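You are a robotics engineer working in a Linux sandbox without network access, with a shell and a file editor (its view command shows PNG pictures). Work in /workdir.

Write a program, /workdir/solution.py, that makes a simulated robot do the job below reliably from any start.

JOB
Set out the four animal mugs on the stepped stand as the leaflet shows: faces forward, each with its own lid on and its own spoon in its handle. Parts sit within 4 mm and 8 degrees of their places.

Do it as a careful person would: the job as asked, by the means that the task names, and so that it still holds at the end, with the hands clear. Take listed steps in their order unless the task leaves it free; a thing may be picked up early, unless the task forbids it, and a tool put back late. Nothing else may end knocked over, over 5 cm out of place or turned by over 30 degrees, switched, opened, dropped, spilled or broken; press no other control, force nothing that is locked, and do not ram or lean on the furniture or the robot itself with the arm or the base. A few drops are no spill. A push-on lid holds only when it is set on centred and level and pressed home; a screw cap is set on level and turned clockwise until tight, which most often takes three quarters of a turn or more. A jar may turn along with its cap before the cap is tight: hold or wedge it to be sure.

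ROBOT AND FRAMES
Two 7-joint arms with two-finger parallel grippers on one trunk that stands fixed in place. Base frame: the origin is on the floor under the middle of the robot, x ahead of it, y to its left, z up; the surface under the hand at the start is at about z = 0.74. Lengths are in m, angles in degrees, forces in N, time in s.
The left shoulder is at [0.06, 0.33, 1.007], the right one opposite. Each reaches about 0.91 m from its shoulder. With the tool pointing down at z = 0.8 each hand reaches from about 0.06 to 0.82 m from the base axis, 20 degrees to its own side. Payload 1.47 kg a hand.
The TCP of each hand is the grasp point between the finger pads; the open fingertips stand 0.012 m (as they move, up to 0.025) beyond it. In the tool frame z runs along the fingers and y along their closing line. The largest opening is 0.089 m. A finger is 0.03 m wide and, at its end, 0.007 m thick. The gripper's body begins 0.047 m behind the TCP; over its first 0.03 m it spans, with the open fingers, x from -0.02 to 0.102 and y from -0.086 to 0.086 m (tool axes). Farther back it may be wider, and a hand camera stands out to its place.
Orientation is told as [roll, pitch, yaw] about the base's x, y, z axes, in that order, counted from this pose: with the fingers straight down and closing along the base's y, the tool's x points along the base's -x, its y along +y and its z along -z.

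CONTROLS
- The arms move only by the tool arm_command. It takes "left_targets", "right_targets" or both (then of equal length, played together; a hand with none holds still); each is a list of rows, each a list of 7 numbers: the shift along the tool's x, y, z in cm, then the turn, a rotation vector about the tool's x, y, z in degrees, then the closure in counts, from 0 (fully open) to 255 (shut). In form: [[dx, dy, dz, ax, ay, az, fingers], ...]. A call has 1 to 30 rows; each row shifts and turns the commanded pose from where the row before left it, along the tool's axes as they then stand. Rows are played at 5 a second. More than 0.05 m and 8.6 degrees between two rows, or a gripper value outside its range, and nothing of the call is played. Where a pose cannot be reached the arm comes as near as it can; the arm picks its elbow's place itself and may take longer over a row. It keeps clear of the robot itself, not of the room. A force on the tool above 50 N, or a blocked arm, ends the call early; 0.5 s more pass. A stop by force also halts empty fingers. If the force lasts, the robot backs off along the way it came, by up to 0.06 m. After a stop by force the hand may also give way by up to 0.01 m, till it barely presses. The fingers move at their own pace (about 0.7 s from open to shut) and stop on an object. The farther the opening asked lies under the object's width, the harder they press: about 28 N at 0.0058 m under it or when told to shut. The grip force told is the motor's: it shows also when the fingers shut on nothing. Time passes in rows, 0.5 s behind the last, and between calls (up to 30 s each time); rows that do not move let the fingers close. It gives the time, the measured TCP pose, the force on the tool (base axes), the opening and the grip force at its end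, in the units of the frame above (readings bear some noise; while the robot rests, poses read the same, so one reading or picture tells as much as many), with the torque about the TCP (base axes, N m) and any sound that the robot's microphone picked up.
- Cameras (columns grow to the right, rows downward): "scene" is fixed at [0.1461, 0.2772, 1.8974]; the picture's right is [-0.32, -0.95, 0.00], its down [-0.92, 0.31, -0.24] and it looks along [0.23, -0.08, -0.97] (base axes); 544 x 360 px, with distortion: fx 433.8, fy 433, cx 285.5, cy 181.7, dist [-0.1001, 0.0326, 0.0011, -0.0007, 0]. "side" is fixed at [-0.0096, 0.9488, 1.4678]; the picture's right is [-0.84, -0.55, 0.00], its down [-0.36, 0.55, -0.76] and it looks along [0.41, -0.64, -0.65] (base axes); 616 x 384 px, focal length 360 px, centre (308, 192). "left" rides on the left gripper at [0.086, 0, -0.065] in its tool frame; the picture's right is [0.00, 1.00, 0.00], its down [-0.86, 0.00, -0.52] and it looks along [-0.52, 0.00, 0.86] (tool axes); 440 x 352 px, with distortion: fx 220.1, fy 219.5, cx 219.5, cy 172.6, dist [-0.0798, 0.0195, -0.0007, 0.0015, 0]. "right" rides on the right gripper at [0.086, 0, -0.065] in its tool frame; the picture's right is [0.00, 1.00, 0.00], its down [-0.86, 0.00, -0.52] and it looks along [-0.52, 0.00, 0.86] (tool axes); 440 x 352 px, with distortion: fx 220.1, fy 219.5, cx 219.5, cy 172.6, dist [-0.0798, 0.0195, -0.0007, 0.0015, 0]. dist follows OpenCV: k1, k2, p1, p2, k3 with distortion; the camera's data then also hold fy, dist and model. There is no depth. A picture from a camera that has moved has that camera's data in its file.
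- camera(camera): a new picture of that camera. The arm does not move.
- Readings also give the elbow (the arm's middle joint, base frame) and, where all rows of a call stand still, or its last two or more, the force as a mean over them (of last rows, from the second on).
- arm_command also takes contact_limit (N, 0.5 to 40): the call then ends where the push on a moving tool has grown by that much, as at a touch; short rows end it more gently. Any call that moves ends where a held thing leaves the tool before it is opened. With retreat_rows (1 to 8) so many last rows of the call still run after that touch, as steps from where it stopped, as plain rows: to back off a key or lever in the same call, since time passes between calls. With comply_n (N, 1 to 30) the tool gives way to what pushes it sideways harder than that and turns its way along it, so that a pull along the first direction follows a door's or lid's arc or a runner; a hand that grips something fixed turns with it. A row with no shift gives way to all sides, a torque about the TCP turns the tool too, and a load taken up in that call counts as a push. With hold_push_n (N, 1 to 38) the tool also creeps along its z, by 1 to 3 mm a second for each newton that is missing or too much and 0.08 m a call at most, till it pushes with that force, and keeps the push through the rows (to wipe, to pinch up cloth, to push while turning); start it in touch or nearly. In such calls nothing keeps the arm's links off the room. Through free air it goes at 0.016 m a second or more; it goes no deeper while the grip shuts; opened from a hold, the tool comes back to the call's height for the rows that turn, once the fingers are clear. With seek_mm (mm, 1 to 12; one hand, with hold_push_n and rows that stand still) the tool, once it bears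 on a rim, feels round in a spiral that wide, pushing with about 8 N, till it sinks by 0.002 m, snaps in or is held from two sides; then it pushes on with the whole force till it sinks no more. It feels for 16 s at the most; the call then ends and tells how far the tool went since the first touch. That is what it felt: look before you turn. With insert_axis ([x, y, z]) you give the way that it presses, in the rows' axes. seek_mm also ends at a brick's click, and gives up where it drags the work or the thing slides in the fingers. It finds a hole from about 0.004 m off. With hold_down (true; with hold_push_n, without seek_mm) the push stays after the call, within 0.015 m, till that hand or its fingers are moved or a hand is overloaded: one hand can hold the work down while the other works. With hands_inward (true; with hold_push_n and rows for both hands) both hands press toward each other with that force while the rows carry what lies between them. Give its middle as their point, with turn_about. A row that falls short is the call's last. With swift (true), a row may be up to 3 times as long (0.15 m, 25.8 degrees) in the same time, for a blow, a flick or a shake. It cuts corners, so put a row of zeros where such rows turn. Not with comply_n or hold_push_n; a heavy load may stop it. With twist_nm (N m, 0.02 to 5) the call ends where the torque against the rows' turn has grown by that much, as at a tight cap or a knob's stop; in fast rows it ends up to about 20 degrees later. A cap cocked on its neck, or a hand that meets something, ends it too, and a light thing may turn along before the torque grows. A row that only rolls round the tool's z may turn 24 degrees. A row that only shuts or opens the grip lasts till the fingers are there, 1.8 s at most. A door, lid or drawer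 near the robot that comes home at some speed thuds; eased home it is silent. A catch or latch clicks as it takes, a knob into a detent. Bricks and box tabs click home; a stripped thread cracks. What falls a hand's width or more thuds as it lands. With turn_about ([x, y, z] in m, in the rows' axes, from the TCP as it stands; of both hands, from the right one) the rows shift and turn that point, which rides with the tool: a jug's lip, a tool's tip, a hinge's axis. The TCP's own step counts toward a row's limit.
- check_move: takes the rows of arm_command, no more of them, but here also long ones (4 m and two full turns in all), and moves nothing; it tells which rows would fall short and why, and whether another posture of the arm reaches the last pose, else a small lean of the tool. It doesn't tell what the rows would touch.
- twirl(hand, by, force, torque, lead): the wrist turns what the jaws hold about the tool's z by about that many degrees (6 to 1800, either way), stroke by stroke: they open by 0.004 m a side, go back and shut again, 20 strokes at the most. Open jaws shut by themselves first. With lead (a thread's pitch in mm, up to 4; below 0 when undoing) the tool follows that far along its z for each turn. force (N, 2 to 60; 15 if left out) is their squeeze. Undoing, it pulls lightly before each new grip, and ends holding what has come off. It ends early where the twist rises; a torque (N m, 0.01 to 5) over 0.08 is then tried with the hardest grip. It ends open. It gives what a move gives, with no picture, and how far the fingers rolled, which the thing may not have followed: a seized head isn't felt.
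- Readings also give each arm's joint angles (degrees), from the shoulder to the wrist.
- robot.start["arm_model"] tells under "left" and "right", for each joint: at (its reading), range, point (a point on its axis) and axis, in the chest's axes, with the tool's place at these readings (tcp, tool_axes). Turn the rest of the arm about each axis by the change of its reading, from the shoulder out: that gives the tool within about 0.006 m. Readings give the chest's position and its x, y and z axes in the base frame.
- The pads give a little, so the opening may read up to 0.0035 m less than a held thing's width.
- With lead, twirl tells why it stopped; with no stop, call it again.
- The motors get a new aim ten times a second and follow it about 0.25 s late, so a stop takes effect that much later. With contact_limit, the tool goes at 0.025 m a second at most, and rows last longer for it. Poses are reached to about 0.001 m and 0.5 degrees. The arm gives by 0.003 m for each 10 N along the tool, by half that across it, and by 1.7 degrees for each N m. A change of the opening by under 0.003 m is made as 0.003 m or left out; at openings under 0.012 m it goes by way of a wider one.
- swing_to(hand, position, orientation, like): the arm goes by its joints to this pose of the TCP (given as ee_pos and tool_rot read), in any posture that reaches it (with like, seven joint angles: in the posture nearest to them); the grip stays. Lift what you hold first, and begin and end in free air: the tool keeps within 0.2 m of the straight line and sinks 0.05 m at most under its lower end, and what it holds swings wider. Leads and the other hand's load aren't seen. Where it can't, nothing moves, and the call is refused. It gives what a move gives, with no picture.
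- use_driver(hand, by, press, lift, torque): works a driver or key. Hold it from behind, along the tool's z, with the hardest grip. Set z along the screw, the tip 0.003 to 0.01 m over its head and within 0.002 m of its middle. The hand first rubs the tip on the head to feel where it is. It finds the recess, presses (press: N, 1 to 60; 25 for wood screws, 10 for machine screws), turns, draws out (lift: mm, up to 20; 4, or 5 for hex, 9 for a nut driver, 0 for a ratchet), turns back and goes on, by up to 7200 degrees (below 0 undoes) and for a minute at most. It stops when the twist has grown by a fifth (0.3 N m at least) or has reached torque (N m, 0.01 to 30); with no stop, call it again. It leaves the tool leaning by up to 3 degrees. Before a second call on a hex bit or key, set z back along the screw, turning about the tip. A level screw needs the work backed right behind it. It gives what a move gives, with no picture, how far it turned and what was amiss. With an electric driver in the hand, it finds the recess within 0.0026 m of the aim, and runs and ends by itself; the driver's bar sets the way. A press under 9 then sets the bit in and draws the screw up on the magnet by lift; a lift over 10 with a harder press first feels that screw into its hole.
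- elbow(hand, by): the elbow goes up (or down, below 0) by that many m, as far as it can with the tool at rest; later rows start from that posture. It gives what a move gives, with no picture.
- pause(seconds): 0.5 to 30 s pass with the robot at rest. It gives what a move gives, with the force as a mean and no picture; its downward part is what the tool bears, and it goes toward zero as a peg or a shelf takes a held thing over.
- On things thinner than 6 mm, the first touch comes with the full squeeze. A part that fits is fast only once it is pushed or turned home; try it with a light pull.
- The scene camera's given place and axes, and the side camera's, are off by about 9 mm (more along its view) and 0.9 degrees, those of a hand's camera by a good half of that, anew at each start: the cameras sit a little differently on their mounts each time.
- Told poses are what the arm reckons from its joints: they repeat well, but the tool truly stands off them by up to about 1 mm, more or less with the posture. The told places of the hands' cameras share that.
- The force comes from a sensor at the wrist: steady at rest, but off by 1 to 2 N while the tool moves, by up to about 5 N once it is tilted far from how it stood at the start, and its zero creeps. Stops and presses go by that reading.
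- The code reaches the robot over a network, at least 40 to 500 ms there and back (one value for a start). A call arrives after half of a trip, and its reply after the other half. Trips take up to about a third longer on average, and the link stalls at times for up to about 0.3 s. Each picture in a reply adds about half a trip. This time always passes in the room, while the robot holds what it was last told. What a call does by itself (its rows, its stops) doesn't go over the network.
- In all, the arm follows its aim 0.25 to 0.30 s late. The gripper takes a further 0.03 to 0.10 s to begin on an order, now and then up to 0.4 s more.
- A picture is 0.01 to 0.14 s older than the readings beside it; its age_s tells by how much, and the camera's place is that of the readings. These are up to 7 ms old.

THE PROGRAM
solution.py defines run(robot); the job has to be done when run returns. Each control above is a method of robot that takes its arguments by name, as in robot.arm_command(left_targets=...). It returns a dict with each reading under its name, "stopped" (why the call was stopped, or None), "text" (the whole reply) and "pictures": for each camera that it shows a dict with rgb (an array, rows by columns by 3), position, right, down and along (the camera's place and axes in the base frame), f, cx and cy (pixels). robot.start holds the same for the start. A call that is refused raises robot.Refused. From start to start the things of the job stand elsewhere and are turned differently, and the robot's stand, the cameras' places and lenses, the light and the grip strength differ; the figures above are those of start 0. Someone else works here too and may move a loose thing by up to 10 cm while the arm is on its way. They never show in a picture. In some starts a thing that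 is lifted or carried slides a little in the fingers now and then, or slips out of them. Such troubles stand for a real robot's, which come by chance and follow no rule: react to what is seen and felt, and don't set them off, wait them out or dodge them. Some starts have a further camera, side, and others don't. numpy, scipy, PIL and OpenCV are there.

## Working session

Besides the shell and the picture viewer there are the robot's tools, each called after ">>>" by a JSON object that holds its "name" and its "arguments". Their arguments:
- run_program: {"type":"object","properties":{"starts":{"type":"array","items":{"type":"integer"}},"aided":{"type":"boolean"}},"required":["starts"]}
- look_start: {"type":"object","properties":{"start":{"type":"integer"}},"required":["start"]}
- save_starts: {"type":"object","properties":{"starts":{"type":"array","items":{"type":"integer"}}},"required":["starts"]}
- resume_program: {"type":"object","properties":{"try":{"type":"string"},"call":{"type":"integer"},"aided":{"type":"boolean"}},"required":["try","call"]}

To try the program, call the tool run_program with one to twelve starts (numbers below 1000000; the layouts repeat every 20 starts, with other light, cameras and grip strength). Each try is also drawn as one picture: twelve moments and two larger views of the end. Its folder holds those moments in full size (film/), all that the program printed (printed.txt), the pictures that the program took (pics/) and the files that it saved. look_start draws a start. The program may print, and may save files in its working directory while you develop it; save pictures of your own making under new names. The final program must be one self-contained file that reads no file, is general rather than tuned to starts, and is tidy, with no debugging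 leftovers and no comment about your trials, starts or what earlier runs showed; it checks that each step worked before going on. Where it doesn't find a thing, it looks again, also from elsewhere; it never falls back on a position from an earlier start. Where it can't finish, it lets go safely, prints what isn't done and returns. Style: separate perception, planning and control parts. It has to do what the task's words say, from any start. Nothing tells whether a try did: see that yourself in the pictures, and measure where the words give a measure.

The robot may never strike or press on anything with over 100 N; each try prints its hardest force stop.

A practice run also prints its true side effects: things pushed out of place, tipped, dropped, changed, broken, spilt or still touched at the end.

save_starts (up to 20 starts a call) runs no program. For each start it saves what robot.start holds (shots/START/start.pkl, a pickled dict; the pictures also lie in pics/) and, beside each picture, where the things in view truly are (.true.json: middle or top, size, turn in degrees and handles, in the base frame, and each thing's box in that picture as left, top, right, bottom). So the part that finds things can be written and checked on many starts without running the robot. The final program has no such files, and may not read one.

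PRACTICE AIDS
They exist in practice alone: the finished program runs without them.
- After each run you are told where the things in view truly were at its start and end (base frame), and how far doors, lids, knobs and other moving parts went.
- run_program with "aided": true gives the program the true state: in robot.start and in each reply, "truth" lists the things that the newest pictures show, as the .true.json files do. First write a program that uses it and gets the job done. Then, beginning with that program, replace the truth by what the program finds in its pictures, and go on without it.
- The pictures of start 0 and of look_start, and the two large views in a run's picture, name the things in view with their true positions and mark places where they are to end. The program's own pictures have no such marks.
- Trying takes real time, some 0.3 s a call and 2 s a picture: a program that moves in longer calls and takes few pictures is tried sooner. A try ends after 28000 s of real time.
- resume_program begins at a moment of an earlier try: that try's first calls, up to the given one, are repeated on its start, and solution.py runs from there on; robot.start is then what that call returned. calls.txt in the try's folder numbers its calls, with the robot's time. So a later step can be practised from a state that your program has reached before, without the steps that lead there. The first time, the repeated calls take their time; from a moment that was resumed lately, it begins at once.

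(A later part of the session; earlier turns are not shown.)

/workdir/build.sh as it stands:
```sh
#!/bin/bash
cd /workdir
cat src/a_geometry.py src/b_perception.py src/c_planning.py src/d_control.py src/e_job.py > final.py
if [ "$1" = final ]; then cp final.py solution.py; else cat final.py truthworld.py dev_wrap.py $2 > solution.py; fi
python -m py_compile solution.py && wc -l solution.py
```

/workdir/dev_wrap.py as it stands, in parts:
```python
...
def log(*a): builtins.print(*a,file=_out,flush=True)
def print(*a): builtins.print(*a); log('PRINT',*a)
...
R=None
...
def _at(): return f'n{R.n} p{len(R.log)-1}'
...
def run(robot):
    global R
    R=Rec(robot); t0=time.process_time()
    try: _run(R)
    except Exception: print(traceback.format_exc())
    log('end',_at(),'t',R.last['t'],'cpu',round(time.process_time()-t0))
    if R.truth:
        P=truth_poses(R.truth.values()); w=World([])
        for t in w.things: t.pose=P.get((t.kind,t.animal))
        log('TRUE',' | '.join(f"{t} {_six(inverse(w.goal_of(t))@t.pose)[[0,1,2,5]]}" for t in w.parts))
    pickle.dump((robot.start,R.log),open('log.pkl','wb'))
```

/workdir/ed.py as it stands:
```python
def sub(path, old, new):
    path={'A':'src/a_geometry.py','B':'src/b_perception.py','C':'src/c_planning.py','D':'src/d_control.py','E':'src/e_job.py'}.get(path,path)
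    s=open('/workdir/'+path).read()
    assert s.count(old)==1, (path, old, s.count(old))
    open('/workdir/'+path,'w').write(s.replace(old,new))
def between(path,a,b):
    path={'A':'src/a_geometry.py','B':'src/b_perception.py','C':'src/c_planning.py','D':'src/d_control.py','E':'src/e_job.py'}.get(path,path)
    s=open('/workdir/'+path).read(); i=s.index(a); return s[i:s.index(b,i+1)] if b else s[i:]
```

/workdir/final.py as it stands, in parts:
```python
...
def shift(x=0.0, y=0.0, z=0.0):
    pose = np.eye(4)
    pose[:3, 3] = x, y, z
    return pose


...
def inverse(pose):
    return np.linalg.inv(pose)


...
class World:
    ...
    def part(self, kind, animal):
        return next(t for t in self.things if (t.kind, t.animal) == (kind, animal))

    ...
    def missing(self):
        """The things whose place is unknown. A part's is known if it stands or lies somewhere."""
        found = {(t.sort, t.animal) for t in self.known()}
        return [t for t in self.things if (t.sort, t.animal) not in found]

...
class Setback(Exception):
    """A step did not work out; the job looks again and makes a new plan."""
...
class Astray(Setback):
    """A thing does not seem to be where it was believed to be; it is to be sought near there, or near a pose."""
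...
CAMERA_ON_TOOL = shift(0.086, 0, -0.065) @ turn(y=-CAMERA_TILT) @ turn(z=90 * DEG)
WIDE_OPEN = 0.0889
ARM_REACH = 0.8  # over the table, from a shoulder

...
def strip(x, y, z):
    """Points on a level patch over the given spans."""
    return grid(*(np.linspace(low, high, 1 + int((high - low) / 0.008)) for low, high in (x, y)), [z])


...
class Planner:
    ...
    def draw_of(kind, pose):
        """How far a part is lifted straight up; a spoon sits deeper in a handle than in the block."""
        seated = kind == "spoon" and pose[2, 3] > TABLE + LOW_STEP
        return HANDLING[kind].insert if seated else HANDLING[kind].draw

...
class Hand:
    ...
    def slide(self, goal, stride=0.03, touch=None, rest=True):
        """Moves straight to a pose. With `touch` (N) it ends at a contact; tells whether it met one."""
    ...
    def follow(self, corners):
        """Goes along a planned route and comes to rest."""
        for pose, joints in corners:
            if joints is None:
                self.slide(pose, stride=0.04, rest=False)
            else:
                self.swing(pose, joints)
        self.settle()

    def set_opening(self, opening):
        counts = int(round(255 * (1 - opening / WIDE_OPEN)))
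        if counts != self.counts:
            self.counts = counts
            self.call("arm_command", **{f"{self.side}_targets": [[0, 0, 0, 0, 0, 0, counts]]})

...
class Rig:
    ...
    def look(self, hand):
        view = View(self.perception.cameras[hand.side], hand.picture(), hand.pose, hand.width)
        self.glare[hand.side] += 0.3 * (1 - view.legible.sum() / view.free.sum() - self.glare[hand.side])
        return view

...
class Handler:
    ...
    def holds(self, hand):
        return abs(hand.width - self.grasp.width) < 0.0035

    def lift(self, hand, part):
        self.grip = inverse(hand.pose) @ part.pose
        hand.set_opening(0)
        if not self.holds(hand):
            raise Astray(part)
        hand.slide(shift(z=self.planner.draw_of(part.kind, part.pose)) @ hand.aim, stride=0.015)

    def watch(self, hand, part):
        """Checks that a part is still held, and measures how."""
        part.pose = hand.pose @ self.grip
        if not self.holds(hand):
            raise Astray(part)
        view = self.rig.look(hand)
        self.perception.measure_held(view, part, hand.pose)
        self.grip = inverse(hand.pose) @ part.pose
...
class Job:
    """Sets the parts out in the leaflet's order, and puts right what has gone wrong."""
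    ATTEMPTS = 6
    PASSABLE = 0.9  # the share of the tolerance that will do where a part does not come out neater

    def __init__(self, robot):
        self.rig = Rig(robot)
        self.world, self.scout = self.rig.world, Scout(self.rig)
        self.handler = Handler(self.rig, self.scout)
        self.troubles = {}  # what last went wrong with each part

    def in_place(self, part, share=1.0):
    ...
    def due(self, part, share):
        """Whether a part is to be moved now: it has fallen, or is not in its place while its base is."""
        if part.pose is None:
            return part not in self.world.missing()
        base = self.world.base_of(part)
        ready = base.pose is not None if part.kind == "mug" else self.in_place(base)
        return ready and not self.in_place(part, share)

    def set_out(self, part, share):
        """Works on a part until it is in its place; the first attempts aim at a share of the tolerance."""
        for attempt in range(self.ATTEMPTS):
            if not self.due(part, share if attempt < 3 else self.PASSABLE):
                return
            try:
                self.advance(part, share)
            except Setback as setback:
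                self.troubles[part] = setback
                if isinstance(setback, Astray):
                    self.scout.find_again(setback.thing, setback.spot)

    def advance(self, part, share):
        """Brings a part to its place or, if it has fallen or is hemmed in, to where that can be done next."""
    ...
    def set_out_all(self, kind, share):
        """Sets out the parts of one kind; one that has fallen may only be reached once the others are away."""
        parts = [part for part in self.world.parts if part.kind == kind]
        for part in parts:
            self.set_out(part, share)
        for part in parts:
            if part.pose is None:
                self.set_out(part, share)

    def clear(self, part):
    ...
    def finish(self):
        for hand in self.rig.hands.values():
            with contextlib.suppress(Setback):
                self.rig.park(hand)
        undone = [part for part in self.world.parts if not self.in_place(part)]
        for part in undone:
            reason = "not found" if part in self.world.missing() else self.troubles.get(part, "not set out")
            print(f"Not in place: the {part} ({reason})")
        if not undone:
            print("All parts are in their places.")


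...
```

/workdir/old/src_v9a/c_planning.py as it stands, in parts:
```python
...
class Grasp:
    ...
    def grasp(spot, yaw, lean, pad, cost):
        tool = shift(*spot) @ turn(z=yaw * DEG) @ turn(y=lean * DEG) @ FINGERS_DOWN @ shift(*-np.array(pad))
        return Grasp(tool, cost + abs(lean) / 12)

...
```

```bash
cd /workdir && cat > t_x.py <<'EOF'
from ed import *
sub('D','''        """Goes along a planned route and comes to rest."""
        for pose, joints in corners:
            if joints is None:
''','''        """Goes along a planned route and comes to rest; it does not go on without what it holds."""
        width = self.width
        for pose, joints in corners:
            if self.width < width - PAD_GIVE:
                raise Setback(f"the {self.side} hand has lost its load")
            if joints is None:
''')
sub('A','''WIDE_OPEN = 0.0889
''','''WIDE_OPEN, PAD_GIVE = 0.0889, 0.0035
''')
sub('E','''        return abs(hand.width - self.grasp.width) < 0.0035

    def lift(self, hand, part):
        self.grip = inverse(hand.pose) @ part.pose
        hand.set_opening(0)
        if not self.holds(hand):
            raise Astray(part)
        hand.slide(shift(z=self.planner.draw_of(part.kind, part.pose)) @ hand.aim, stride=0.015)

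    def watch(self, hand, part):
        """Checks that a part is still held, and measures how."""
        part.pose = hand.pose @ self.grip
        if not self.holds(hand):
            raise Astray(part)
        view = self.rig.look(hand)
''','''        return abs(hand.width - self.grasp.width) < PAD_GIVE

    def feel(self, hand, part):
        """Checks by the fingers' opening that a part is held."""
        part.pose = hand.pose @ self.grip
        if not self.holds(hand):
            raise Astray(part)

    def lift(self, hand, part):
        self.grip, draw = inverse(hand.pose) @ part.pose, self.planner.draw_of(part.kind, part.pose)
        hand.set_opening(0)
        self.feel(hand, part)
        hand.slide(shift(z=draw) @ hand.aim, stride=0.015)
        self.feel(hand, part)

    def watch(self, hand, part):
        """Checks that a part is still held, and measures how."""
        self.feel(hand, part)
        view = self.rig.look(hand)
''')
sub('E','''    ATTEMPTS = 6
''','''    ATTEMPTS = 6  # with one part at a stretch
    PATIENCE = 12  # setbacks with one part, after which it is left alone
''')
sub('E','''        self.troubles = {}  # what last went wrong with each part
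''','''        self.troubles = collections.defaultdict(list)  # what has gone wrong with each part
''')
sub('E','''            if not self.due(part, share if attempt < 3 else self.PASSABLE):
                return
            try:
                self.advance(part, share)
            except Setback as setback:
                self.troubles[part] = setback
                if isinstance(setback, Astray):
''','''            if len(self.troubles[part]) >= self.PATIENCE or not self.due(part, share if attempt < 3 else self.PASSABLE):
                return
            try:
                self.advance(part, share)
            except Setback as setback:
                self.troubles[part].append(setback)
                if isinstance(setback, NoWay):
                    return
                if isinstance(setback, Astray):
''')
sub('E','''            reason = "not found" if part in self.world.missing() else self.troubles.get(part, "not set out")
''','''            reason = "not found" if part in self.world.missing() else (self.troubles[part] or ["not set out"])[-1]
''')
EOF
python t_x.py && ./build.sh && awk 'length>120{print FILENAME": "FNR}' final.py; python -c "import ast;ast.parse(open('solution.py').read())"; tail -5 solution.py | cut -c1-100; cat odd.py
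```

```text
2469 solution.py
    if R.truth:
        P=truth_poses(R.truth.values()); w=World([])
        for t in w.things: t.pose=P.get((t.kind,t.animal))
        log('TRUE',' | '.join(f"{t} {_six(inverse(w.goal_of(t))@t.pose)[[0,1,2,5]]}" for t in w.part
    pickle.dump((robot.start,R.log),open('log.pkl','wb'))
import sys,re,glob
import numpy as np
def nums(l,key):
    m=re.search(key+r'\[([^\]]*)\]',l); return np.array(m.group(1).split(),float) if m else None
for d in sorted(sum([glob.glob('runs/'+p+'*') for p in sys.argv[1:]],[])):
    print('==',d); last=None
    for l in open(d+'/dev.txt'):
        l=l.rstrip(); show=False
        if re.search('FAIL|STOP|SETBACK|FIND|NOVIEW|REFUSED|RELAY|Traceback|Error|still missing: \\[.+\\]',l): show=True
        if 'shows' in l and 'review' in l: continue
        e=nums(l,'err'); dd=nums(l,' d')
        if e is not None and l.startswith('  n'):
            yaw=abs((e[3]+90)%180-90) if 'lid' in l else abs(e[3])
            if np.hypot(e[0],e[1])>(3.6 if 'spoon' in l else 2.6) or yaw>(4 if 'lid' in l else 3) or abs(e[2])>5: show=True
        if ' held ' in l and dd is not None and (np.abs(dd[:3]).max()>12 or np.abs(dd[3:]).max()>8): show=True
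        if ' marks ' in l:
            v=eval(l[l.index('['):])
            if not v or 0.4<np.mean(v)<0.75: show=True
        if l.startswith('TRUE'):
            bad=[]
            for t in l[5:].split(' | '):
                e=nums(t,' ')
                if np.linalg.norm(e[:3])>2.4 or abs(e[3])>3: bad.append(t)
            print('  TRUE worst:',bad); continue
        if l.startswith('survey'):
            g=[float(x) for x in re.findall(r"': ([\d.]+)",l)]
            if max(g)>0.03: print('  glare',g)
        if l.startswith('PRINT') and ('Not in' in l or 'Cannot' in l or 'Cannot' in l): show=True
        key=re.sub(r'n\d+ p\d+','',l)
        if show and key!=last: print(re.sub(r'\s+',' ',l)[:190]); last=key
```

```bash
cd /workdir && cat > t_x.py <<'EOF'
from ed import *
sub('E','''    ATTEMPTS = 6  # with one part at a stretch
    PATIENCE = 12  # setbacks with one part, after which it is left alone
''','''    STRETCH, PATIENCE = 6, 18  # attempts with one part: at a stretch, and in all
''')
sub('E','''        self.troubles = collections.defaultdict(list)  # what has gone wrong with each part
''','''        self.attempts = collections.Counter()
        self.troubles = {}  # what last went wrong with each part
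''')
sub('E','''        for attempt in range(self.ATTEMPTS):
            if len(self.troubles[part]) >= self.PATIENCE or not self.due(part, share if attempt < 3 else self.PASSABLE):
                return
            try:
                self.advance(part, share)
            except Setback as setback:
                self.troubles[part].append(setback)
''','''        for attempt in range(min(self.STRETCH, self.PATIENCE - self.attempts[part])):
            if not self.due(part, share if attempt < 3 else self.PASSABLE):
                return
            self.attempts[part] += 1
            try:
                self.advance(part, share)
            except Setback as setback:
                self.troubles[part] = setback
''')
sub('E','''(self.troubles[part] or ["not set out"])[-1]''','''self.troubles.get(part, "not set out")''')
sub('E','''        """Sets out the parts of one kind; one that has fallen may only be reached once the others are away."""
        parts = [part for part in self.world.parts if part.kind == kind]
        for part in parts:
            self.set_out(part, share)
        for part in parts:
            if part.pose is None:
                self.set_out(part, share)
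''','''        """Sets out the parts of one kind, in two passes: one may only be reached once the others are away."""
        for wanted, part in itertools.product((share, self.PASSABLE), self.world.parts):
            if part.kind == kind:
                self.set_out(part, wanted)
''')
sub('dev_wrap.py',"""    log('end',_at(),'t',R.last['t'],'cpu',round(time.process_time()-t0))
""","""    log('end',_at(),'t',R.last['t'],'cpu',round(time.process_time()-t0),'attempts',[R.job.attempts[p] for p in R.job.world.parts])
""")
EOF
python t_x.py && ./build.sh && awk 'length>120{print FILENAME": "FNR}' final.py; python -c "import ast;ast.parse(open('solution.py').read())"; rm -rf old/src_v9b; cp -r src old/src_v9b
```

```text
2467 solution.py
```

>>> {"name": "run_program", "arguments": {"starts": [6100,6121,6142,6163,6184,6205,6226,6247,6268,6289,6310,6331]}}

```text
start 6100: the program ran to its end; ended at 734 s after 444 calls; force stops 0; side effects: none; picture: runs/044_start6100/film.png
truly, at the start (base frame, m): stepped mug stand middle [0.39, 0.209, 0.773], turned -89.0 degrees; bunny mug middle [0.286, 0.487, 0.776], turned -118.0 degrees; bunny lid middle [0.303, -0.253, 0.762], turned 124.0 degrees; pink china spoon middle [0.489, -0.064, 0.803], turned -90.0 degrees; frog mug middle [0.587, 0.589, 0.776], turned 134.0 degrees; frog lid middle [0.262, -0.033, 0.758], turned -83.0 degrees; green china spoon middle [0.489, -0.168, 0.803], turned -90.0 degrees; fox mug middle [0.445, 0.481, 0.776], turned -123.0 degrees; fox lid middle [0.387, -0.134, 0.758], turned -82.0 degrees; orange china spoon middle [0.489, -0.116, 0.803], turned -90.0 degrees; koala mug middle [0.333, 0.696, 0.776], turned -18.0 degrees; koala lid middle [0.655, -0.025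, 0.758], turned -176.0 degrees; grey china spoon middle [0.489, -0.012, 0.803], turned -90.0 degrees; spoon block middle [0.49, -0.09, 0.758], turned -90.0 degrees
truly, at the end (base frame, m): stepped mug stand middle [0.39, 0.209, 0.773], turned -89.0 degrees; bunny mug middle [0.449, 0.289, 0.838], turned -89.0 degrees; bunny lid middle [0.448, 0.306, 0.889], turned -88.0 degrees; pink china spoon middle [0.451, 0.242, 0.877], turned -89.0 degrees; frog mug middle [0.451, 0.133, 0.838], turned -90.0 degrees; frog lid middle [0.451, 0.151, 0.885], turned -91.0 degrees; green china spoon middle [0.451, 0.088, 0.877], turned -89.0 degrees; fox mug middle [0.333, 0.286, 0.8], turned -89.0 degrees; fox lid middle [0.333, 0.305, 0.847], turned -89.0 degrees; orange china spoon middle [0.333, 0.24, 0.839], turned -89.0 degrees; koala mug middle [0.337, 0.131, 0.8], turned -89.0 degrees; koala lid middle [0.336, 0.148, 0.847], turned -89.0 degrees; grey china spoon middle [0.338, 0.084, 0.839], turned -89.0 degrees; red glass pane middle [0.355, -0.645, 0.794], turned -90.0 degrees; red glass pane middle [0.355, -0.725, 0.794], turned -90.0 degrees; teal glass pane middle [0.455, -0.645, 0.794], turned -90.0 degrees
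All parts are in their places.

start 6121: the program ran to its end; ended at 714 s after 447 calls; force stops 0; side effects: none; picture: runs/044_start6121/film.png
truly, at the start (base frame, m): stepped mug stand middle [0.403, 0.19, 0.773], turned 4.0 degrees; bunny mug middle [0.291, 0.486, 0.776], turned -119.0 degrees; bunny lid middle [0.393, -0.208, 0.762], turned 0.0 degrees; pink china spoon middle [0.488, -0.04, 0.803], turned -93.0 degrees; frog mug middle [0.511, 0.625, 0.776], turned -161.0 degrees; frog lid middle [0.267, -0.025, 0.758], turned -90.0 degrees; green china spoon middle [0.483, -0.144, 0.803], turned -93.0 degrees; fox mug middle [0.547, 0.44, 0.776], turned 109.0 degrees; fox lid middle [0.579, -0.038, 0.758], turned -3.0 degrees; orange china spoon middle [0.485, -0.092, 0.803], turned -93.0 degrees; koala mug middle [0.315, 0.669, 0.776], turned -174.0 degrees; koala lid middle [0.386, -0.018, 0.758], turned -90.0 degrees; grey china spoon middle [0.491, 0.012, 0.803], turned -93.0 degrees; spoon block middle [0.488, -0.066, 0.758], turned -93.0 degrees; mug display leaflet middle [0.737, 0.11, 0.873], turned -90.0 degrees
truly, at the end (base frame, m): stepped mug stand middle [0.403, 0.19, 0.773], turned 4.0 degrees; bunny mug middle [0.321, 0.244, 0.838], turned 6.0 degrees; bunny lid middle [0.302, 0.243, 0.889], turned 6.0 degrees; pink china spoon middle [0.367, 0.249, 0.877], turned 6.0 degrees; frog mug middle [0.476, 0.255, 0.838], turned 4.0 degrees; frog lid middle [0.459, 0.255, 0.885], turned 3.0 degrees; green china spoon middle [0.522, 0.258, 0.877], turned 4.0 degrees; fox mug middle [0.33, 0.128, 0.8], turned 3.0 degrees; fox lid middle [0.311, 0.127, 0.847], turned 2.0 degrees; orange china spoon middle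 [0.376, 0.13, 0.839], turned 4.0 degrees; koala mug middle [0.485, 0.141, 0.8], turned 4.0 degrees; koala lid middle [0.468, 0.14, 0.847], turned 4.0 degrees; grey china spoon middle [0.531, 0.145, 0.839], turned 4.0 degrees; red glass pane middle [0.355, -0.645, 0.794], turned -90.0 degrees; red glass pane middle [0.355, -0.725, 0.794], turned -90.0 degrees; red glass pane middle [0.355, -0.805, 0.794], turned -90.0 degrees
All parts are in their places.

start 6142: the program ran to its end; ended at 685 s after 467 calls; force stops 0; side effects: none; picture: runs/044_start6142/film.png
truly, at the start (base frame, m): stepped mug stand middle [0.377, 0.2, 0.773], turned -92.0 degrees; bunny mug middle [0.307, 0.455, 0.776], turned -7.0 degrees; bunny lid middle [0.403, -0.236, 0.762], turned -95.0 degrees; pink china spoon middle [0.546, -0.092, 0.803], turned -82.0 degrees; frog mug middle [0.455, 0.688, 0.776], turned -66.0 degrees; frog lid middle [0.28, -0.033, 0.758], turned -92.0 degrees; green china spoon middle [0.56, -0.195, 0.803], turned -82.0 degrees; fox mug middle [0.452, 0.469, 0.776], turned -110.0 degrees; fox lid middle [0.39, -0.125, 0.758], turned -117.0 degrees; orange china spoon middle [0.553, -0.144, 0.803], turned -82.0 degrees; koala mug middle [0.301, 0.628, 0.776], turned 108.0 degrees; koala lid middle [0.581, 0.08, 0.758], turned -161.0 degrees; grey china spoon middle [0.539, -0.041, 0.803], turned -82.0 degrees; spoon block middle [0.551, -0.118, 0.758], turned -82.0 degrees; mug display leaflet middle [0.765, 0.182, 0.873], turned -90.0 degrees
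truly, at the end (base frame, m): stepped mug stand middle [0.377, 0.2, 0.773], turned -92.0 degrees; bunny mug middle [0.439, 0.275, 0.838], turned -91.0 degrees; bunny lid middle [0.44, 0.294, 0.889], turned -91.0 degrees; pink china spoon middle [0.438, 0.229, 0.877], turned -92.0 degrees; frog mug middle [0.434, 0.12, 0.838], turned -91.0 degrees; frog lid middle [0.435, 0.137, 0.885], turned -92.0 degrees; green china spoon middle [0.433, 0.073, 0.877], turned -91.0 degrees; fox mug middle [0.324, 0.279, 0.8], turned -92.0 degrees; fox lid middle [0.324, 0.297, 0.847], turned -92.0 degrees; orange china spoon middle [0.321, 0.233, 0.839], turned -91.0 degrees; koala mug middle [0.318, 0.124, 0.8], turned -92.0 degrees; koala lid middle [0.319, 0.142, 0.847], turned -92.0 degrees; grey china spoon middle [0.316, 0.077, 0.839], turned -92.0 degrees; red glass pane middle [0.355, -0.645, 0.794], turned -90.0 degrees; red glass pane middle [0.355, -0.725, 0.794], turned -90.0 degrees; teal glass pane middle [0.455, -0.645, 0.794], turned -90.0 degrees
All parts are in their places.

start 6163: the program ran to its end; ended at 683 s after 453 calls; force stops 0; side effects: none; picture: runs/044_start6163/film.png
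truly, at the start (base frame, m): stepped mug stand middle [0.385, 0.16, 0.773], turned -90.0 degrees; bunny mug middle [0.273, 0.386, 0.776], turned -94.0 degrees; bunny lid middle [0.573, 0.027, 0.762], turned -43.0 degrees; pink china spoon middle [0.452, -0.098, 0.803], turned -101.0 degrees; frog mug middle [0.444, 0.543, 0.776], turned -53.0 degrees; frog lid middle [0.323, -0.111, 0.758], turned -35.0 degrees; green china spoon middle [0.432, -0.2, 0.803], turned -101.0 degrees; fox mug middle [0.583, 0.392, 0.776], turned 39.0 degrees; fox lid middle [0.563, -0.089, 0.758], turned -5.0 degrees; orange china spoon middle [0.442, -0.149, 0.803], turned -101.0 degrees; koala mug middle [0.295, 0.539, 0.776], turned 64.0 degrees; koala lid middle [0.298, -0.252, 0.758], turned -117.0 degrees; grey china spoon middle [0.461, -0.047, 0.803], turned -101.0 degrees; spoon block middle [0.448, -0.123, 0.758], turned -101.0 degrees; mug display leaflet middle [0.754, 0.071, 0.873], turned -92.0 degrees
truly, at the end (base frame, m): stepped mug stand middle [0.385, 0.16, 0.773], turned -90.0 degrees; bunny mug middle [0.445, 0.238, 0.838], turned -90.0 degrees; bunny lid middle [0.446, 0.255, 0.889], turned -90.0 degrees; pink china spoon middle [0.445, 0.192, 0.877], turned -89.0 degrees; frog mug middle [0.444, 0.083, 0.838], turned -90.0 degrees; frog lid middle [0.445, 0.099, 0.885], turned -89.0 degrees; green china spoon middle [0.444, 0.037, 0.877], turned -90.0 degrees; fox mug middle [0.328, 0.237, 0.8], turned -91.0 degrees; fox lid middle [0.328, 0.256, 0.847], turned -91.0 degrees; orange china spoon middle [0.327, 0.191, 0.839], turned -90.0 degrees; koala mug middle [0.33, 0.083, 0.8], turned -90.0 degrees; koala lid middle [0.33, 0.101, 0.847], turned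 -90.0 degrees; grey china spoon middle [0.33, 0.037, 0.839], turned -90.0 degrees; red glass pane middle [0.355, -0.695, 0.794], turned -90.0 degrees; red glass pane middle [0.355, -0.775, 0.794], turned -90.0 degrees; teal glass pane middle [0.455, -0.695, 0.794], turned -90.0 degrees
All parts are in their places.

start 6184: the program ran to its end; ended at 922 s after 623 calls; force stops 0; side effects: none; picture: runs/044_start6184/film.png
truly, at the start (base frame, m): stepped mug stand middle [0.448, 0.255, 0.773], turned -92.0 degrees; bunny mug middle [0.309, 0.503, 0.776], turned -129.0 degrees; bunny lid middle [0.399, -0.205, 0.762], turned 112.0 degrees; pink china spoon middle [0.516, -0.041, 0.803], turned -73.0 degrees; frog mug middle [0.508, 0.65, 0.776], turned -57.0 degrees; frog lid middle [0.252, 0.006, 0.758], turned -94.0 degrees; green china spoon middle [0.546, -0.14, 0.803], turned -73.0 degrees; fox mug middle [0.497, 0.498, 0.776], turned 7.0 degrees; fox lid middle [0.266, -0.13, 0.758], turned -172.0 degrees; orange china spoon middle [0.531, -0.091, 0.803], turned -73.0 degrees; koala mug middle [0.293, 0.694, 0.776], turned -75.0 degrees; koala lid middle [0.373, 0.004, 0.758], turned -76.0 degrees; grey china spoon middle [0.501, 0.009, 0.803], turned -73.0 degrees; spoon block middle [0.525, -0.065, 0.758], turned -73.0 degrees; mug display leaflet middle [0.732, 0.279, 0.873], turned -84.0 degrees
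truly, at the end (base frame, m): stepped mug stand middle [0.448, 0.255, 0.773], turned -92.0 degrees; bunny mug middle [0.513, 0.33, 0.838], turned -92.0 degrees; bunny lid middle [0.513, 0.347, 0.889], turned -92.0 degrees; pink china spoon middle [0.51, 0.284, 0.877], turned -92.0 degrees; frog mug middle [0.506, 0.174, 0.838], turned -93.0 degrees; frog lid middle [0.508, 0.193, 0.885], turned -94.0 degrees; green china spoon middle [0.504, 0.128, 0.877], turned -93.0 degrees; fox mug middle [0.396, 0.334, 0.8], turned -93.0 degrees; fox lid middle [0.397, 0.352, 0.847], turned -94.0 degrees; orange china spoon middle [0.393, 0.288, 0.839], turned -93.0 degrees; koala mug middle [0.388, 0.18, 0.8], turned -93.0 degrees; koala lid middle [0.389, 0.197, 0.847], turned -93.0 degrees; grey china spoon middle [0.386, 0.135, 0.839], turned -92.0 degrees; red glass pane middle [0.355, -0.675, 0.794], turned -90.0 degrees; red glass pane middle [0.355, -0.595, 0.794], turned -90.0 degrees; red glass pane middle [0.355, -0.755, 0.794], turned -90.0 degrees
All parts are in their places.

start 6205: the program ran to its end; ended at 710 s after 442 calls; force stops 0; side effects: none; picture: runs/044_start6205/film.png
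truly, at the start (base frame, m): stepped mug stand middle [0.526, 0.309, 0.773], turned -174.0 degrees; bunny mug middle [0.455, 0.547, 0.776], turned -26.0 degrees; bunny lid middle [0.562, -0.203, 0.762], turned -110.0 degrees; pink china spoon middle [0.543, 0.066, 0.803], turned -90.0 degrees; frog mug middle [0.523, 0.761, 0.776], turned 151.0 degrees; frog lid middle [0.447, 0.069, 0.758], turned -158.0 degrees; green china spoon middle [0.544, -0.038, 0.803], turned -90.0 degrees; fox mug middle [0.623, 0.543, 0.776], turned -55.0 degrees; fox lid middle [0.394, -0.068, 0.758], turned -20.0 degrees; orange china spoon middle [0.544, 0.014, 0.803], turned -90.0 degrees; koala mug middle [0.377, 0.715, 0.776], turned -116.0 degrees; koala lid middle [0.697, 0.048, 0.758], turned 91.0 degrees; grey china spoon middle [0.543, 0.118, 0.803], turned -90.0 degrees; spoon block middle [0.545, 0.04, 0.758], turned -90.0 degrees
truly, at the end (base frame, m): stepped mug stand middle [0.526, 0.309, 0.773], turned -174.0 degrees; bunny mug middle [0.61, 0.258, 0.838], turned -174.0 degrees; bunny lid middle [0.626, 0.26, 0.889], turned -174.0 degrees; pink china spoon middle [0.564, 0.253, 0.877], turned -174.0 degrees; frog mug middle [0.456, 0.24, 0.838], turned -174.0 degrees; frog lid middle [0.474, 0.242, 0.885], turned -175.0 degrees; green china spoon middle [0.41, 0.236, 0.877], turned -174.0 degrees; fox mug middle [0.597, 0.372, 0.8], turned -174.0 degrees; fox lid middle [0.615, 0.374, 0.847], turned -173.0 degrees; orange china spoon middle [0.55, 0.367, 0.839], turned -174.0 degrees; koala mug middle [0.443, 0.355, 0.8], turned -174.0 degrees; koala lid middle [0.462, 0.358, 0.847], turned -174.0 degrees; grey china spoon middle [0.398, 0.351, 0.839], turned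 -174.0 degrees; red glass pane middle [0.455, -0.625, 0.794], turned -90.0 degrees; red glass pane middle [0.455, -0.705, 0.794], turned -90.0 degrees; red glass pane middle [0.455, -0.545, 0.794], turned -90.0 degrees
All parts are in their places.

start 6226: the program ran to its end; ended at 680 s after 428 calls; force stops 0; side effects: none; picture: runs/044_start6226/film.png
truly, at the start (base frame, m): stepped mug stand middle [0.562, 0.244, 0.773], turned -11.0 degrees; bunny mug middle [0.381, 0.515, 0.776], turned -110.0 degrees; bunny lid middle [0.497, -0.113, 0.762], turned -130.0 degrees; pink china spoon middle [0.649, -0.028, 0.803], turned -99.0 degrees; frog mug middle [0.656, 0.609, 0.776], turned -148.0 degrees; frog lid middle [0.371, 0.031, 0.758], turned -89.0 degrees; green china spoon middle [0.633, -0.131, 0.803], turned -99.0 degrees; fox mug middle [0.53, 0.547, 0.776], turned -85.0 degrees; fox lid middle [0.376, -0.085, 0.758], turned -69.0 degrees; orange china spoon middle [0.641, -0.079, 0.803], turned -99.0 degrees; koala mug middle [0.445, 0.712, 0.776], turned -36.0 degrees; koala lid middle [0.541, 0.024, 0.758], turned -98.0 degrees; grey china spoon middle [0.658, 0.023, 0.803], turned -99.0 degrees; spoon block middle [0.647, -0.054, 0.758], turned -99.0 degrees; mug display leaflet middle [0.849, 0.226, 0.873], turned -91.0 degrees
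truly, at the end (base frame, m): stepped mug stand middle [0.562, 0.244, 0.773], turned -11.0 degrees; bunny mug middle [0.498, 0.318, 0.838], turned -11.0 degrees; bunny lid middle [0.48, 0.321, 0.889], turned -11.0 degrees; pink china spoon middle [0.544, 0.309, 0.877], turned -11.0 degrees; frog mug middle [0.651, 0.288, 0.838], turned -12.0 degrees; frog lid middle [0.634, 0.292, 0.885], turned -12.0 degrees; green china spoon middle [0.697, 0.279, 0.877], turned -12.0 degrees; fox mug middle [0.476, 0.204, 0.8], turned -12.0 degrees; fox lid middle [0.459, 0.207, 0.847], turned -11.0 degrees; orange china spoon middle [0.521, 0.194, 0.839], turned -11.0 degrees; koala mug middle [0.628, 0.175, 0.8], turned -11.0 degrees; koala lid middle [0.611, 0.178, 0.847], turned -11.0 degrees; grey china spoon middle [0.673, 0.166, 0.839], turned -11.0 degrees; red glass pane middle [0.455, -0.675, 0.794], turned -90.0 degrees; red glass pane middle [0.455, -0.595, 0.794], turned -90.0 degrees; red glass pane middle [0.455, -0.755, 0.794], turned -90.0 degrees
All parts are in their places.

start 6247: the program ran to its end; ended at 768 s after 528 calls; force stops 0; side effects: none; picture: runs/044_start6247/film.png
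truly, at the start (base frame, m): stepped mug stand middle [0.435, 0.26, 0.773], turned -90.0 degrees; bunny mug middle [0.379, 0.482, 0.776], turned -179.0 degrees; bunny lid middle [0.437, -0.074, 0.762], turned -92.0 degrees; pink china spoon middle [0.55, -0.018, 0.803], turned -77.0 degrees; frog mug middle [0.556, 0.621, 0.776], turned 83.0 degrees; frog lid middle [0.328, 0.014, 0.758], turned -4.0 degrees; green china spoon middle [0.574, -0.119, 0.803], turned -77.0 degrees; fox mug middle [0.552, 0.486, 0.776], turned -23.0 degrees; fox lid middle [0.331, -0.107, 0.758], turned 164.0 degrees; orange china spoon middle [0.562, -0.069, 0.803], turned -77.0 degrees; koala mug middle [0.392, 0.649, 0.776], turned 159.0 degrees; koala lid middle [0.443, 0.029, 0.758], turned -79.0 degrees; grey china spoon middle [0.538, 0.032, 0.803], turned -77.0 degrees; spoon block middle [0.557, -0.043, 0.758], turned -77.0 degrees; mug display leaflet middle [0.778, 0.2, 0.873], turned -92.0 degrees
truly, at the end (base frame, m): stepped mug stand middle [0.435, 0.26, 0.773], turned -90.0 degrees; bunny mug middle [0.496, 0.337, 0.838], turned -92.0 degrees; bunny lid middle [0.496, 0.355, 0.889], turned -92.0 degrees; pink china spoon middle [0.495, 0.29, 0.877], turned -91.0 degrees; frog mug middle [0.495, 0.182, 0.838], turned -90.0 degrees; frog lid middle [0.495, 0.199, 0.885], turned -92.0 degrees; green china spoon middle [0.495, 0.136, 0.877], turned -90.0 degrees; fox mug middle [0.379, 0.338, 0.8], turned -91.0 degrees; fox lid middle [0.38, 0.355, 0.847], turned -91.0 degrees; orange china spoon middle [0.378, 0.291, 0.839], turned -91.0 degrees; koala mug middle [0.38, 0.182, 0.8], turned -90.0 degrees; koala lid middle [0.381, 0.2, 0.847], turned -91.0 degrees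; grey china spoon middle [0.38, 0.135, 0.839], turned -89.0 degrees; red glass pane middle [0.405, -0.675, 0.794], turned -90.0 degrees; red glass pane middle [0.405, -0.595, 0.794], turned -90.0 degrees; teal glass pane middle [0.505, -0.595, 0.794], turned -90.0 degrees
All parts are in their places.

start 6268: the program ran to its end; ended at 1125 s after 607 calls; force stops 0; side effects: none; picture: runs/044_start6268/film.png
truly, at the start (base frame, m): stepped mug stand middle [0.407, 0.249, 0.773], turned 88.0 degrees; bunny mug middle [0.475, 0.523, 0.776], turned -118.0 degrees; bunny lid middle [0.47, -0.03, 0.762], turned -126.0 degrees; pink china spoon middle [0.576, 0.031, 0.803], turned -89.0 degrees; frog mug middle [0.539, 0.672, 0.776], turned 27.0 degrees; frog lid middle [0.307, 0.017, 0.758], turned -88.0 degrees; green china spoon middle [0.577, -0.073, 0.803], turned -89.0 degrees; fox mug middle [0.622, 0.42, 0.776], turned -105.0 degrees; fox lid middle [0.509, -0.24, 0.758], turned -90.0 degrees; orange china spoon middle [0.577, -0.021, 0.803], turned -89.0 degrees; koala mug middle [0.35, 0.629, 0.776], turned -82.0 degrees; koala lid middle [0.618, 0.249, 0.758], turned 78.0 degrees; grey china spoon middle [0.576, 0.083, 0.803], turned -89.0 degrees; spoon block middle [0.578, 0.005, 0.758], turned -89.0 degrees
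truly, at the end (base frame, m): stepped mug stand middle [0.407, 0.249, 0.773], turned 88.0 degrees; bunny mug middle [0.344, 0.174, 0.838], turned 88.0 degrees; bunny lid middle [0.344, 0.156, 0.889], turned 87.0 degrees; pink china spoon middle [0.346, 0.22, 0.877], turned 88.0 degrees; frog mug middle [0.35, 0.331, 0.838], turned 86.0 degrees; frog lid middle [0.349, 0.313, 0.885], turned 86.0 degrees; green china spoon middle [0.353, 0.377, 0.877], turned 88.0 degrees; fox mug middle [0.458, 0.17, 0.8], turned 88.0 degrees; fox lid middle [0.458, 0.152, 0.847], turned 88.0 degrees; orange china spoon middle [0.46, 0.216, 0.839], turned 87.0 degrees; koala mug middle [0.466, 0.325, 0.8], turned 87.0 degrees; koala lid middle [0.465, 0.307, 0.847], turned 87.0 degrees; grey china spoon middle [0.468, 0.372, 0.839], turned 87.0 degrees; red glass pane middle [0.405, -0.675, 0.794], turned -90.0 degrees; red glass pane middle [0.405, -0.595, 0.794], turned -90.0 degrees; red glass pane middle [0.405, -0.755, 0.794], turned -90.0 degrees
All parts are in their places.

start 6289: the program ran to its end; ended at 757 s after 458 calls; force stops 0; side effects: none; picture: runs/044_start6289/film.png
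truly, at the start (base frame, m): stepped mug stand middle [0.491, 0.306, 0.773], turned -174.0 degrees; bunny mug middle [0.267, 0.376, 0.776], turned 83.0 degrees; bunny lid middle [0.424, -0.072, 0.762], turned -75.0 degrees; pink china spoon middle [0.557, 0.065, 0.803], turned -109.0 degrees; frog mug middle [0.497, 0.694, 0.776], turned 166.0 degrees; frog lid middle [0.278, 0.08, 0.758], turned -93.0 degrees; green china spoon middle [0.523, -0.034, 0.803], turned -109.0 degrees; fox mug middle [0.562, 0.535, 0.776], turned 134.0 degrees; fox lid middle [0.314, -0.055, 0.758], turned -178.0 degrees; orange china spoon middle [0.54, 0.015, 0.803], turned -109.0 degrees; koala mug middle [0.31, 0.653, 0.776], turned -109.0 degrees; koala lid middle [0.396, 0.045, 0.758], turned -83.0 degrees; grey china spoon middle [0.574, 0.114, 0.803], turned -109.0 degrees; mug display leaflet middle [0.778, 0.302, 0.873], turned -91.0 degrees; spoon block middle [0.55, 0.039, 0.758], turned -109.0 degrees
truly, at the end (base frame, m): stepped mug stand middle [0.491, 0.306, 0.773], turned -174.0 degrees; bunny mug middle [0.574, 0.255, 0.838], turned -174.0 degrees; bunny lid middle [0.591, 0.257, 0.889], turned -174.0 degrees; pink china spoon middle [0.527, 0.25, 0.877], turned -175.0 degrees; frog mug middle [0.421, 0.238, 0.838], turned -174.0 degrees; frog lid middle [0.439, 0.24, 0.885], turned -174.0 degrees; green china spoon middle [0.375, 0.233, 0.877], turned -174.0 degrees; fox mug middle [0.563, 0.37, 0.8], turned -174.0 degrees; fox lid middle [0.581, 0.372, 0.847], turned -174.0 degrees; orange china spoon middle [0.517, 0.365, 0.839], turned -174.0 degrees; koala mug middle [0.408, 0.353, 0.8], turned -174.0 degrees; koala lid middle [0.426, 0.355, 0.847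], turned -173.0 degrees; grey china spoon middle [0.362, 0.348, 0.839], turned -174.0 degrees; red glass pane middle [0.355, -0.625, 0.794], turned -90.0 degrees; red glass pane middle [0.355, -0.705, 0.794], turned -90.0 degrees; red glass pane middle [0.355, -0.545, 0.794], turned -90.0 degrees
All parts are in their places.

start 6310: the program ran to its end; ended at 738 s after 460 calls; force stops 0; side effects: none; picture: runs/044_start6310/film.png
truly, at the start (base frame, m): stepped mug stand middle [0.558, 0.202, 0.773], turned -92.0 degrees; bunny mug middle [0.754, 0.369, 0.776], turned 10.0 degrees; bunny lid middle [0.601, -0.122, 0.762], turned -91.0 degrees; pink china spoon middle [0.722, -0.087, 0.803], turned -74.0 degrees; frog mug middle [0.791, 0.542, 0.776], turned 55.0 degrees; frog lid middle [0.522, -0.013, 0.758], turned 179.0 degrees; green china spoon middle [0.75, -0.187, 0.803], turned -74.0 degrees; fox mug middle [0.613, 0.684, 0.776], turned 110.0 degrees; fox lid middle [0.491, -0.131, 0.758], turned -111.0 degrees; orange china spoon middle [0.736, -0.137, 0.803], turned -74.0 degrees; koala mug middle [0.546, 0.544, 0.776], turned 171.0 degrees; koala lid middle [0.519, -0.271, 0.758], turned 113.0 degrees; grey china spoon middle [0.708, -0.037, 0.803], turned -74.0 degrees; spoon block middle [0.73, -0.111, 0.758], turned -74.0 degrees
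truly, at the end (base frame, m): stepped mug stand middle [0.558, 0.202, 0.773], turned -92.0 degrees; bunny mug middle [0.621, 0.278, 0.838], turned -91.0 degrees; bunny lid middle [0.622, 0.297, 0.889], turned -91.0 degrees; pink china spoon middle [0.621, 0.231, 0.877], turned -91.0 degrees; frog mug middle [0.617, 0.123, 0.838], turned -91.0 degrees; frog lid middle [0.617, 0.142, 0.885], turned -92.0 degrees; green china spoon middle [0.617, 0.078, 0.877], turned -92.0 degrees; fox mug middle [0.505, 0.281, 0.8], turned -92.0 degrees; fox lid middle [0.506, 0.298, 0.847], turned -93.0 degrees; orange china spoon middle [0.503, 0.235, 0.839], turned -93.0 degrees; koala mug middle [0.501, 0.127, 0.8], turned -92.0 degrees; koala lid middle [0.502, 0.145, 0.847], turned -92.0 degrees; grey china spoon middle [0.5, 0.081, 0.839], turned -92.0 degrees
All parts are in their places.

start 6331: the program ran to its end; ended at 715 s after 432 calls; force stops 0; side effects: none; picture: runs/044_start6331/film.png
truly, at the start (base frame, m): stepped mug stand middle [0.413, 0.151, 0.773], turned -90.0 degrees; bunny mug middle [0.308, 0.437, 0.776], turned -112.0 degrees; bunny lid middle [0.316, -0.305, 0.762], turned 146.0 degrees; pink china spoon middle [0.506, -0.134, 0.803], turned -89.0 degrees; frog mug middle [0.513, 0.52, 0.776], turned -176.0 degrees; frog lid middle [0.268, -0.066, 0.758], turned -88.0 degrees; green china spoon middle [0.507, -0.238, 0.803], turned -89.0 degrees; fox mug middle [0.415, 0.4, 0.776], turned -91.0 degrees; fox lid middle [0.298, -0.182, 0.758], turned -85.0 degrees; orange china spoon middle [0.507, -0.186, 0.803], turned -89.0 degrees; koala mug middle [0.335, 0.588, 0.776], turned -159.0 degrees; koala lid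 middle [0.416, -0.114, 0.758], turned -87.0 degrees; grey china spoon middle [0.505, -0.082, 0.803], turned -89.0 degrees; spoon block middle [0.508, -0.16, 0.758], turned -89.0 degrees; mug display leaflet middle [0.684, 0.182, 0.873], turned -100.0 degrees
truly, at the end (base frame, m): stepped mug stand middle [0.413, 0.151, 0.773], turned -90.0 degrees; bunny mug middle [0.474, 0.229, 0.838], turned -90.0 degrees; bunny lid middle [0.475, 0.246, 0.889], turned -90.0 degrees; pink china spoon middle [0.474, 0.182, 0.877], turned -91.0 degrees; frog mug middle [0.473, 0.073, 0.838], turned -91.0 degrees; frog lid middle [0.474, 0.092, 0.885], turned -91.0 degrees; green china spoon middle [0.472, 0.026, 0.877], turned -91.0 degrees; fox mug middle [0.358, 0.229, 0.8], turned -90.0 degrees; fox lid middle [0.359, 0.247, 0.847], turned -91.0 degrees; orange china spoon middle [0.358, 0.182, 0.839], turned -90.0 degrees; koala mug middle [0.358, 0.074, 0.8], turned -90.0 degrees; koala lid middle [0.358, 0.091, 0.847], turned -90.0 degrees; grey china spoon middle [0.358, 0.027, 0.839], turned -90.0 degrees; red glass pane middle [0.355, -0.695, 0.794], turned -90.0 degrees; red glass pane middle [0.355, -0.775, 0.794], turned -90.0 degrees; teal glass pane middle [0.455, -0.695, 0.794], turned -90.0 degrees
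All parts are in their places.
```

```bash
cd /workdir && ls runs/044_start6100 && cat > chk.py <<'EOF'
# end truth check: lines "start: stand x y yaw; then per animal (bunny frog fox koala) mug x y yaw, lid x y yaw, spoon x y yaw" (mm, deg)
import sys,numpy as np
R={'bunny':(-95,60),'frog':(60,60),'fox':(-95,-55),'koala':(60,-55)}
def rot(a): a=np.radians(a); return np.array([[np.cos(a),-np.sin(a)],[np.sin(a),np.cos(a)]])
for l in sys.stdin:
    if not l.strip(): continue
    n,rest=l.split(':'); v=np.array(rest.split(),float).reshape(13,3); s=v[0]; ds=[];ys=[]
    for i,a in enumerate(R):
        ring=s[:2]+rot(s[2])@R[a]; m,li,sp=v[1+3*i:4+3*i]
        ds+=[np.linalg.norm(m[:2]-ring-rot(s[2])@(17.5,0)),np.linalg.norm(li[:2]-ring),np.linalg.norm(sp[:2]-ring-rot(s[2])@(64,0))]
        ys+=[abs((p[2]-s[2]+180)%360-180) for p in (m,li,sp)]
    print(n,'worst mm %.1f (#%d) deg %.0f'%(max(ds),np.argmax(ds),max(ys)),'OK' if max(ds)<4 and max(ys)<8 else 'CHECK')
EOF
python chk.py <<'EOF'
6100: 390 209 -89 449 289 -89 448 306 -88 451 242 -89 451 133 -90 451 151 -91 451 88 -89 333 286 -89 333 305 -89 333 240 -89 337 131 -89 336 148 -89 338 84 -89
6121: 403 190 4 321 244 6 302 243 6 367 249 6 476 255 4 459 255 3 522 258 4 330 128 3 311 127 2 376 130 4 485 141 4 468 140 4 531 145 4
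6142: 377 200 -92 439 275 -91 440 294 -91 438 229 -92 434 120 -91 435 137 -92 433 73 -91 324 279 -92 324 297 -92 321 233 -91 318 124 -92 319 142 -92 316 77 -92
6163: 385 160 -90 445 238 -90 446 255 -90 445 192 -89 444 83 -90 445 99 -89 444 37 -90 328 237 -91 328 256 -91 327 191 -90 330 83 -90 330 101 -90 330 37 -90
6184: 448 255 -92 513 330 -92 513 347 -92 510 284 -92 506 174 -93 508 193 -94 504 128 -93 396 334 -93 397 352 -94 393 288 -93 388 180 -93 389 197 -93 386 135 -92
6205: 526 309 -174 610 258 -174 626 260 -174 564 253 -174 456 240 -174 474 242 -175 410 236 -174 597 372 -174 615 374 -173 550 367 -174 443 355 -174 462 358 -174 398 351 -174
6226: 562 244 -11 498 318 -11 480 321 -11 544 309 -11 651 288 -12 634 292 -12 697 279 -12 476 204 -12 459 207 -11 521 194 -11 628 175 -11 611 178 -11 673 166 -11
6247: 435 260 -90 496 337 -92 496 355 -92 495 290 -91 495 182 -90 495 199 -92 495 136 -90 379 338 -91 380 355 -91 378 291 -91 380 182 -90 381 200 -91 380 135 -89
6268: 407 249 88 344 174 88 344 156 87 346 220 88 350 331 86 349 313 86 353 377 88 458 170 88 458 152 88 460 216 87 466 325 87 465 307 87 468 372 87
6289: 491 306 -174 574 255 -174 591 257 -174 527 250 -175 421 238 -174 439 240 -174 375 233 -174 563 370 -174 581 372 -174 517 365 -174 408 353 -174 426 355 -173 362 348 -174
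6310: 558 202 -92 621 278 -91 622 297 -91 621 231 -91 617 123 -91 617 142 -92 617 78 -92 505 281 -92 506 298 -93 503 235 -93 501 127 -92 502 145 -92 500 81 -92
6331: 413 151 -90 474 229 -90 475 246 -90 474 182 -91 473 73 -91 474 92 -91 472 26 -91 358 229 -90 359 247 -91 358 182 -90 358 74 -90 358 91 -90 358 27 -90
EOF
python odd.py 044 | cut -c1-150 | head -90; grep -h "^end" runs/044*/dev.txt
```

```text
calls.txt
dev.txt
film
film.png
log.pkl
pics
printed.txt
solution.py
6100 worst mm 2.3 (#5) deg 2 OK
6121 worst mm 3.0 (#8) deg 2 OK
6142 worst mm 2.1 (#8) deg 1 OK
6163 worst mm 3.0 (#8) deg 1 OK
6184 worst mm 3.4 (#11) deg 2 OK
6205 worst mm 1.8 (#4) deg 1 OK
6226 worst mm 1.9 (#8) deg 1 OK
6247 worst mm 2.0 (#8) deg 2 OK
6268 worst mm 2.6 (#5) deg 2 OK
6289 worst mm 1.9 (#7) deg 1 OK
6310 worst mm 3.9 (#5) deg 1 OK
6331 worst mm 2.0 (#1) deg 1 OK
== runs/044_start6100
== runs/044_start6121
 n338 p74 BELIES koala mug FAIL m0.13
 SETBACK move n338 p74: the koala mug was not as expected
 n346 p76 FIND_AGAIN koala mug d[-0. 0. 0. -0. 0. 0.]
== runs/044_start6142
 n106 p25 held bunny mug m0.54 d[ -2.8 -1.3 -12.8 -0.2 3.7 0.6] togoal[-2.9 -1.8 17.2 -0.4 3.7 0.4]
 STOP 285 fox_lid:move/lift stopped in row 5 (left hand): the held thing left the tool; the commanded pose is now the measured one
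 SETBACK move n290 p64: the fox lid was not as expected
 n298 p66 FIND_AGAIN fox lid d[-1. -0.6 -0. -0. 0. -1.2]
== runs/044_start6163
== runs/044_start6184
 STOP 121 koala_mug:move/lift stopped in row 5 (left hand): the held thing left the tool; the commanded pose is now the measured one
 SETBACK move n126 p29: the koala mug was not as expected
 n135 p31 measure koala mug FAIL m0.14 d[-0. 0. 0.]
 n135 p31 FIND_AGAIN koala mug d[-23. -0.8 0. 0. -0. -9.5]
== runs/044_start6205
 n423 p93 BELIES bunny mug FAIL m0.14
 SETBACK move n423 p93: the bunny mug was not as expected
 n431 p95 FIND_AGAIN bunny mug d[-0. 0. 0. -0. -0. 0.]
== runs/044_start6226
 n161 p38 measure frog lid FAIL m0.02 d[ 0. -0. 0.]
 SETBACK study n161 p38: the frog lid was not as expected
 n169 p40 measure frog lid FAIL m0.06 d[ 0. -0. 0.]
 n169 p40 FIND_AGAIN frog lid d[ 64.2 -60. -0. -0. 0. -0.6]
== runs/044_start6247
  glare [0.04, 0.03]
 STOP 99 bunny_mug:move/reach_for stopped in row 2 (left hand): the force on the tool changed by as much as was asked; the commanded pose now lies on 
 n101 p24 measure bunny mug FAIL m0.09 d[0. 0. 0.]
 SETBACK move n103 p24: the bunny mug was not as expected
 n111 p26 measure bunny mug FAIL m0.06 d[0. 0. 0.]
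 n111 p26 FIND_AGAIN bunny mug d[ 0.1 -76.2 -0. 0. -0. -3.5]
 STOP 191 fox_mug:move/lift stopped in row 5 (left hand): the held thing left the tool; the commanded pose is now the measured one
 SETBACK move n196 p45: the fox mug was not as expected
 n205 p47 measure fox mug FAIL m0.18 d[-0. 0. 0.]
 n205 p47 FIND_AGAIN fox mug d[-16.2 7.8 0. -0. -0. 4.1]
 STOP 314 koala_lid:move/lift stopped in row 5 (left hand): the held thing left the tool; the commanded pose is now the measured one
 SETBACK move n319 p70: the koala lid was not as expected
 n327 p72 FIND_AGAIN koala lid d[ 0.3 -0.3 0. -0. -0. -0.9]
== runs/044_start6268
  glare [0.0, 0.08]
 n604 p128 FAIL KNOCKED frog mug d[ 0.5 2.9 -0. ]
== runs/044_start6289
 n79 p19 measure frog mug FAIL m0.06 d[0. 0. 0.]
 SETBACK move n81 p19: the frog mug was not as expected
 n89 p21 measure frog mug FAIL m0.05 d[0. 0. 0.]
 n89 p21 FIND_AGAIN frog mug d[-55.3 -16.2 0. 0. 0. -4.4]
== runs/044_start6310
== runs/044_start6331
end n444 p97 t 734.1 cpu 66 attempts [1, 1, 1, 1, 1, 1, 1, 1, 1, 1, 1, 1]
end n447 p99 t 714.1 cpu 68 attempts [1, 1, 1, 1, 1, 1, 1, 1, 1, 2, 1, 1]
end n467 p103 t 684.9 cpu 67 attempts [1, 1, 1, 1, 1, 1, 1, 2, 1, 1, 1, 1]
end n453 p101 t 682.9 cpu 68 attempts [1, 1, 1, 2, 1, 1, 1, 1, 1, 1, 1, 1]
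end n623 p136 t 922.0 cpu 86 attempts [1, 1, 4, 1, 1, 1, 2, 1, 1, 1, 2, 1]
end n442 p97 t 709.8 cpu 64 attempts [1, 1, 1, 1, 1, 1, 1, 1, 1, 1, 1, 1]
end n428 p98 t 680.0 cpu 67 attempts [1, 1, 1, 1, 2, 1, 1, 1, 1, 1, 1, 1]
end n528 p116 t 768.4 cpu 81 attempts [1, 3, 1, 2, 1, 1, 2, 1, 1, 1, 1, 1]
end n607 p128 t 1125.2 cpu 81 attempts [1, 1, 1, 2, 1, 1, 1, 2, 1, 1, 1, 2]
end n458 p102 t 756.8 cpu 71 attempts [2, 1, 1, 1, 1, 1, 1, 1, 1, 1, 1, 1]
end n460 p95 t 738.4 cpu 64 attempts [1, 1, 1, 1, 1, 1, 1, 1, 1, 1, 1, 1]
end n432 p96 t 715.1 cpu 66 attempts [1, 1, 1, 1, 1, 1, 1, 1, 1, 1, 1, 1]
```

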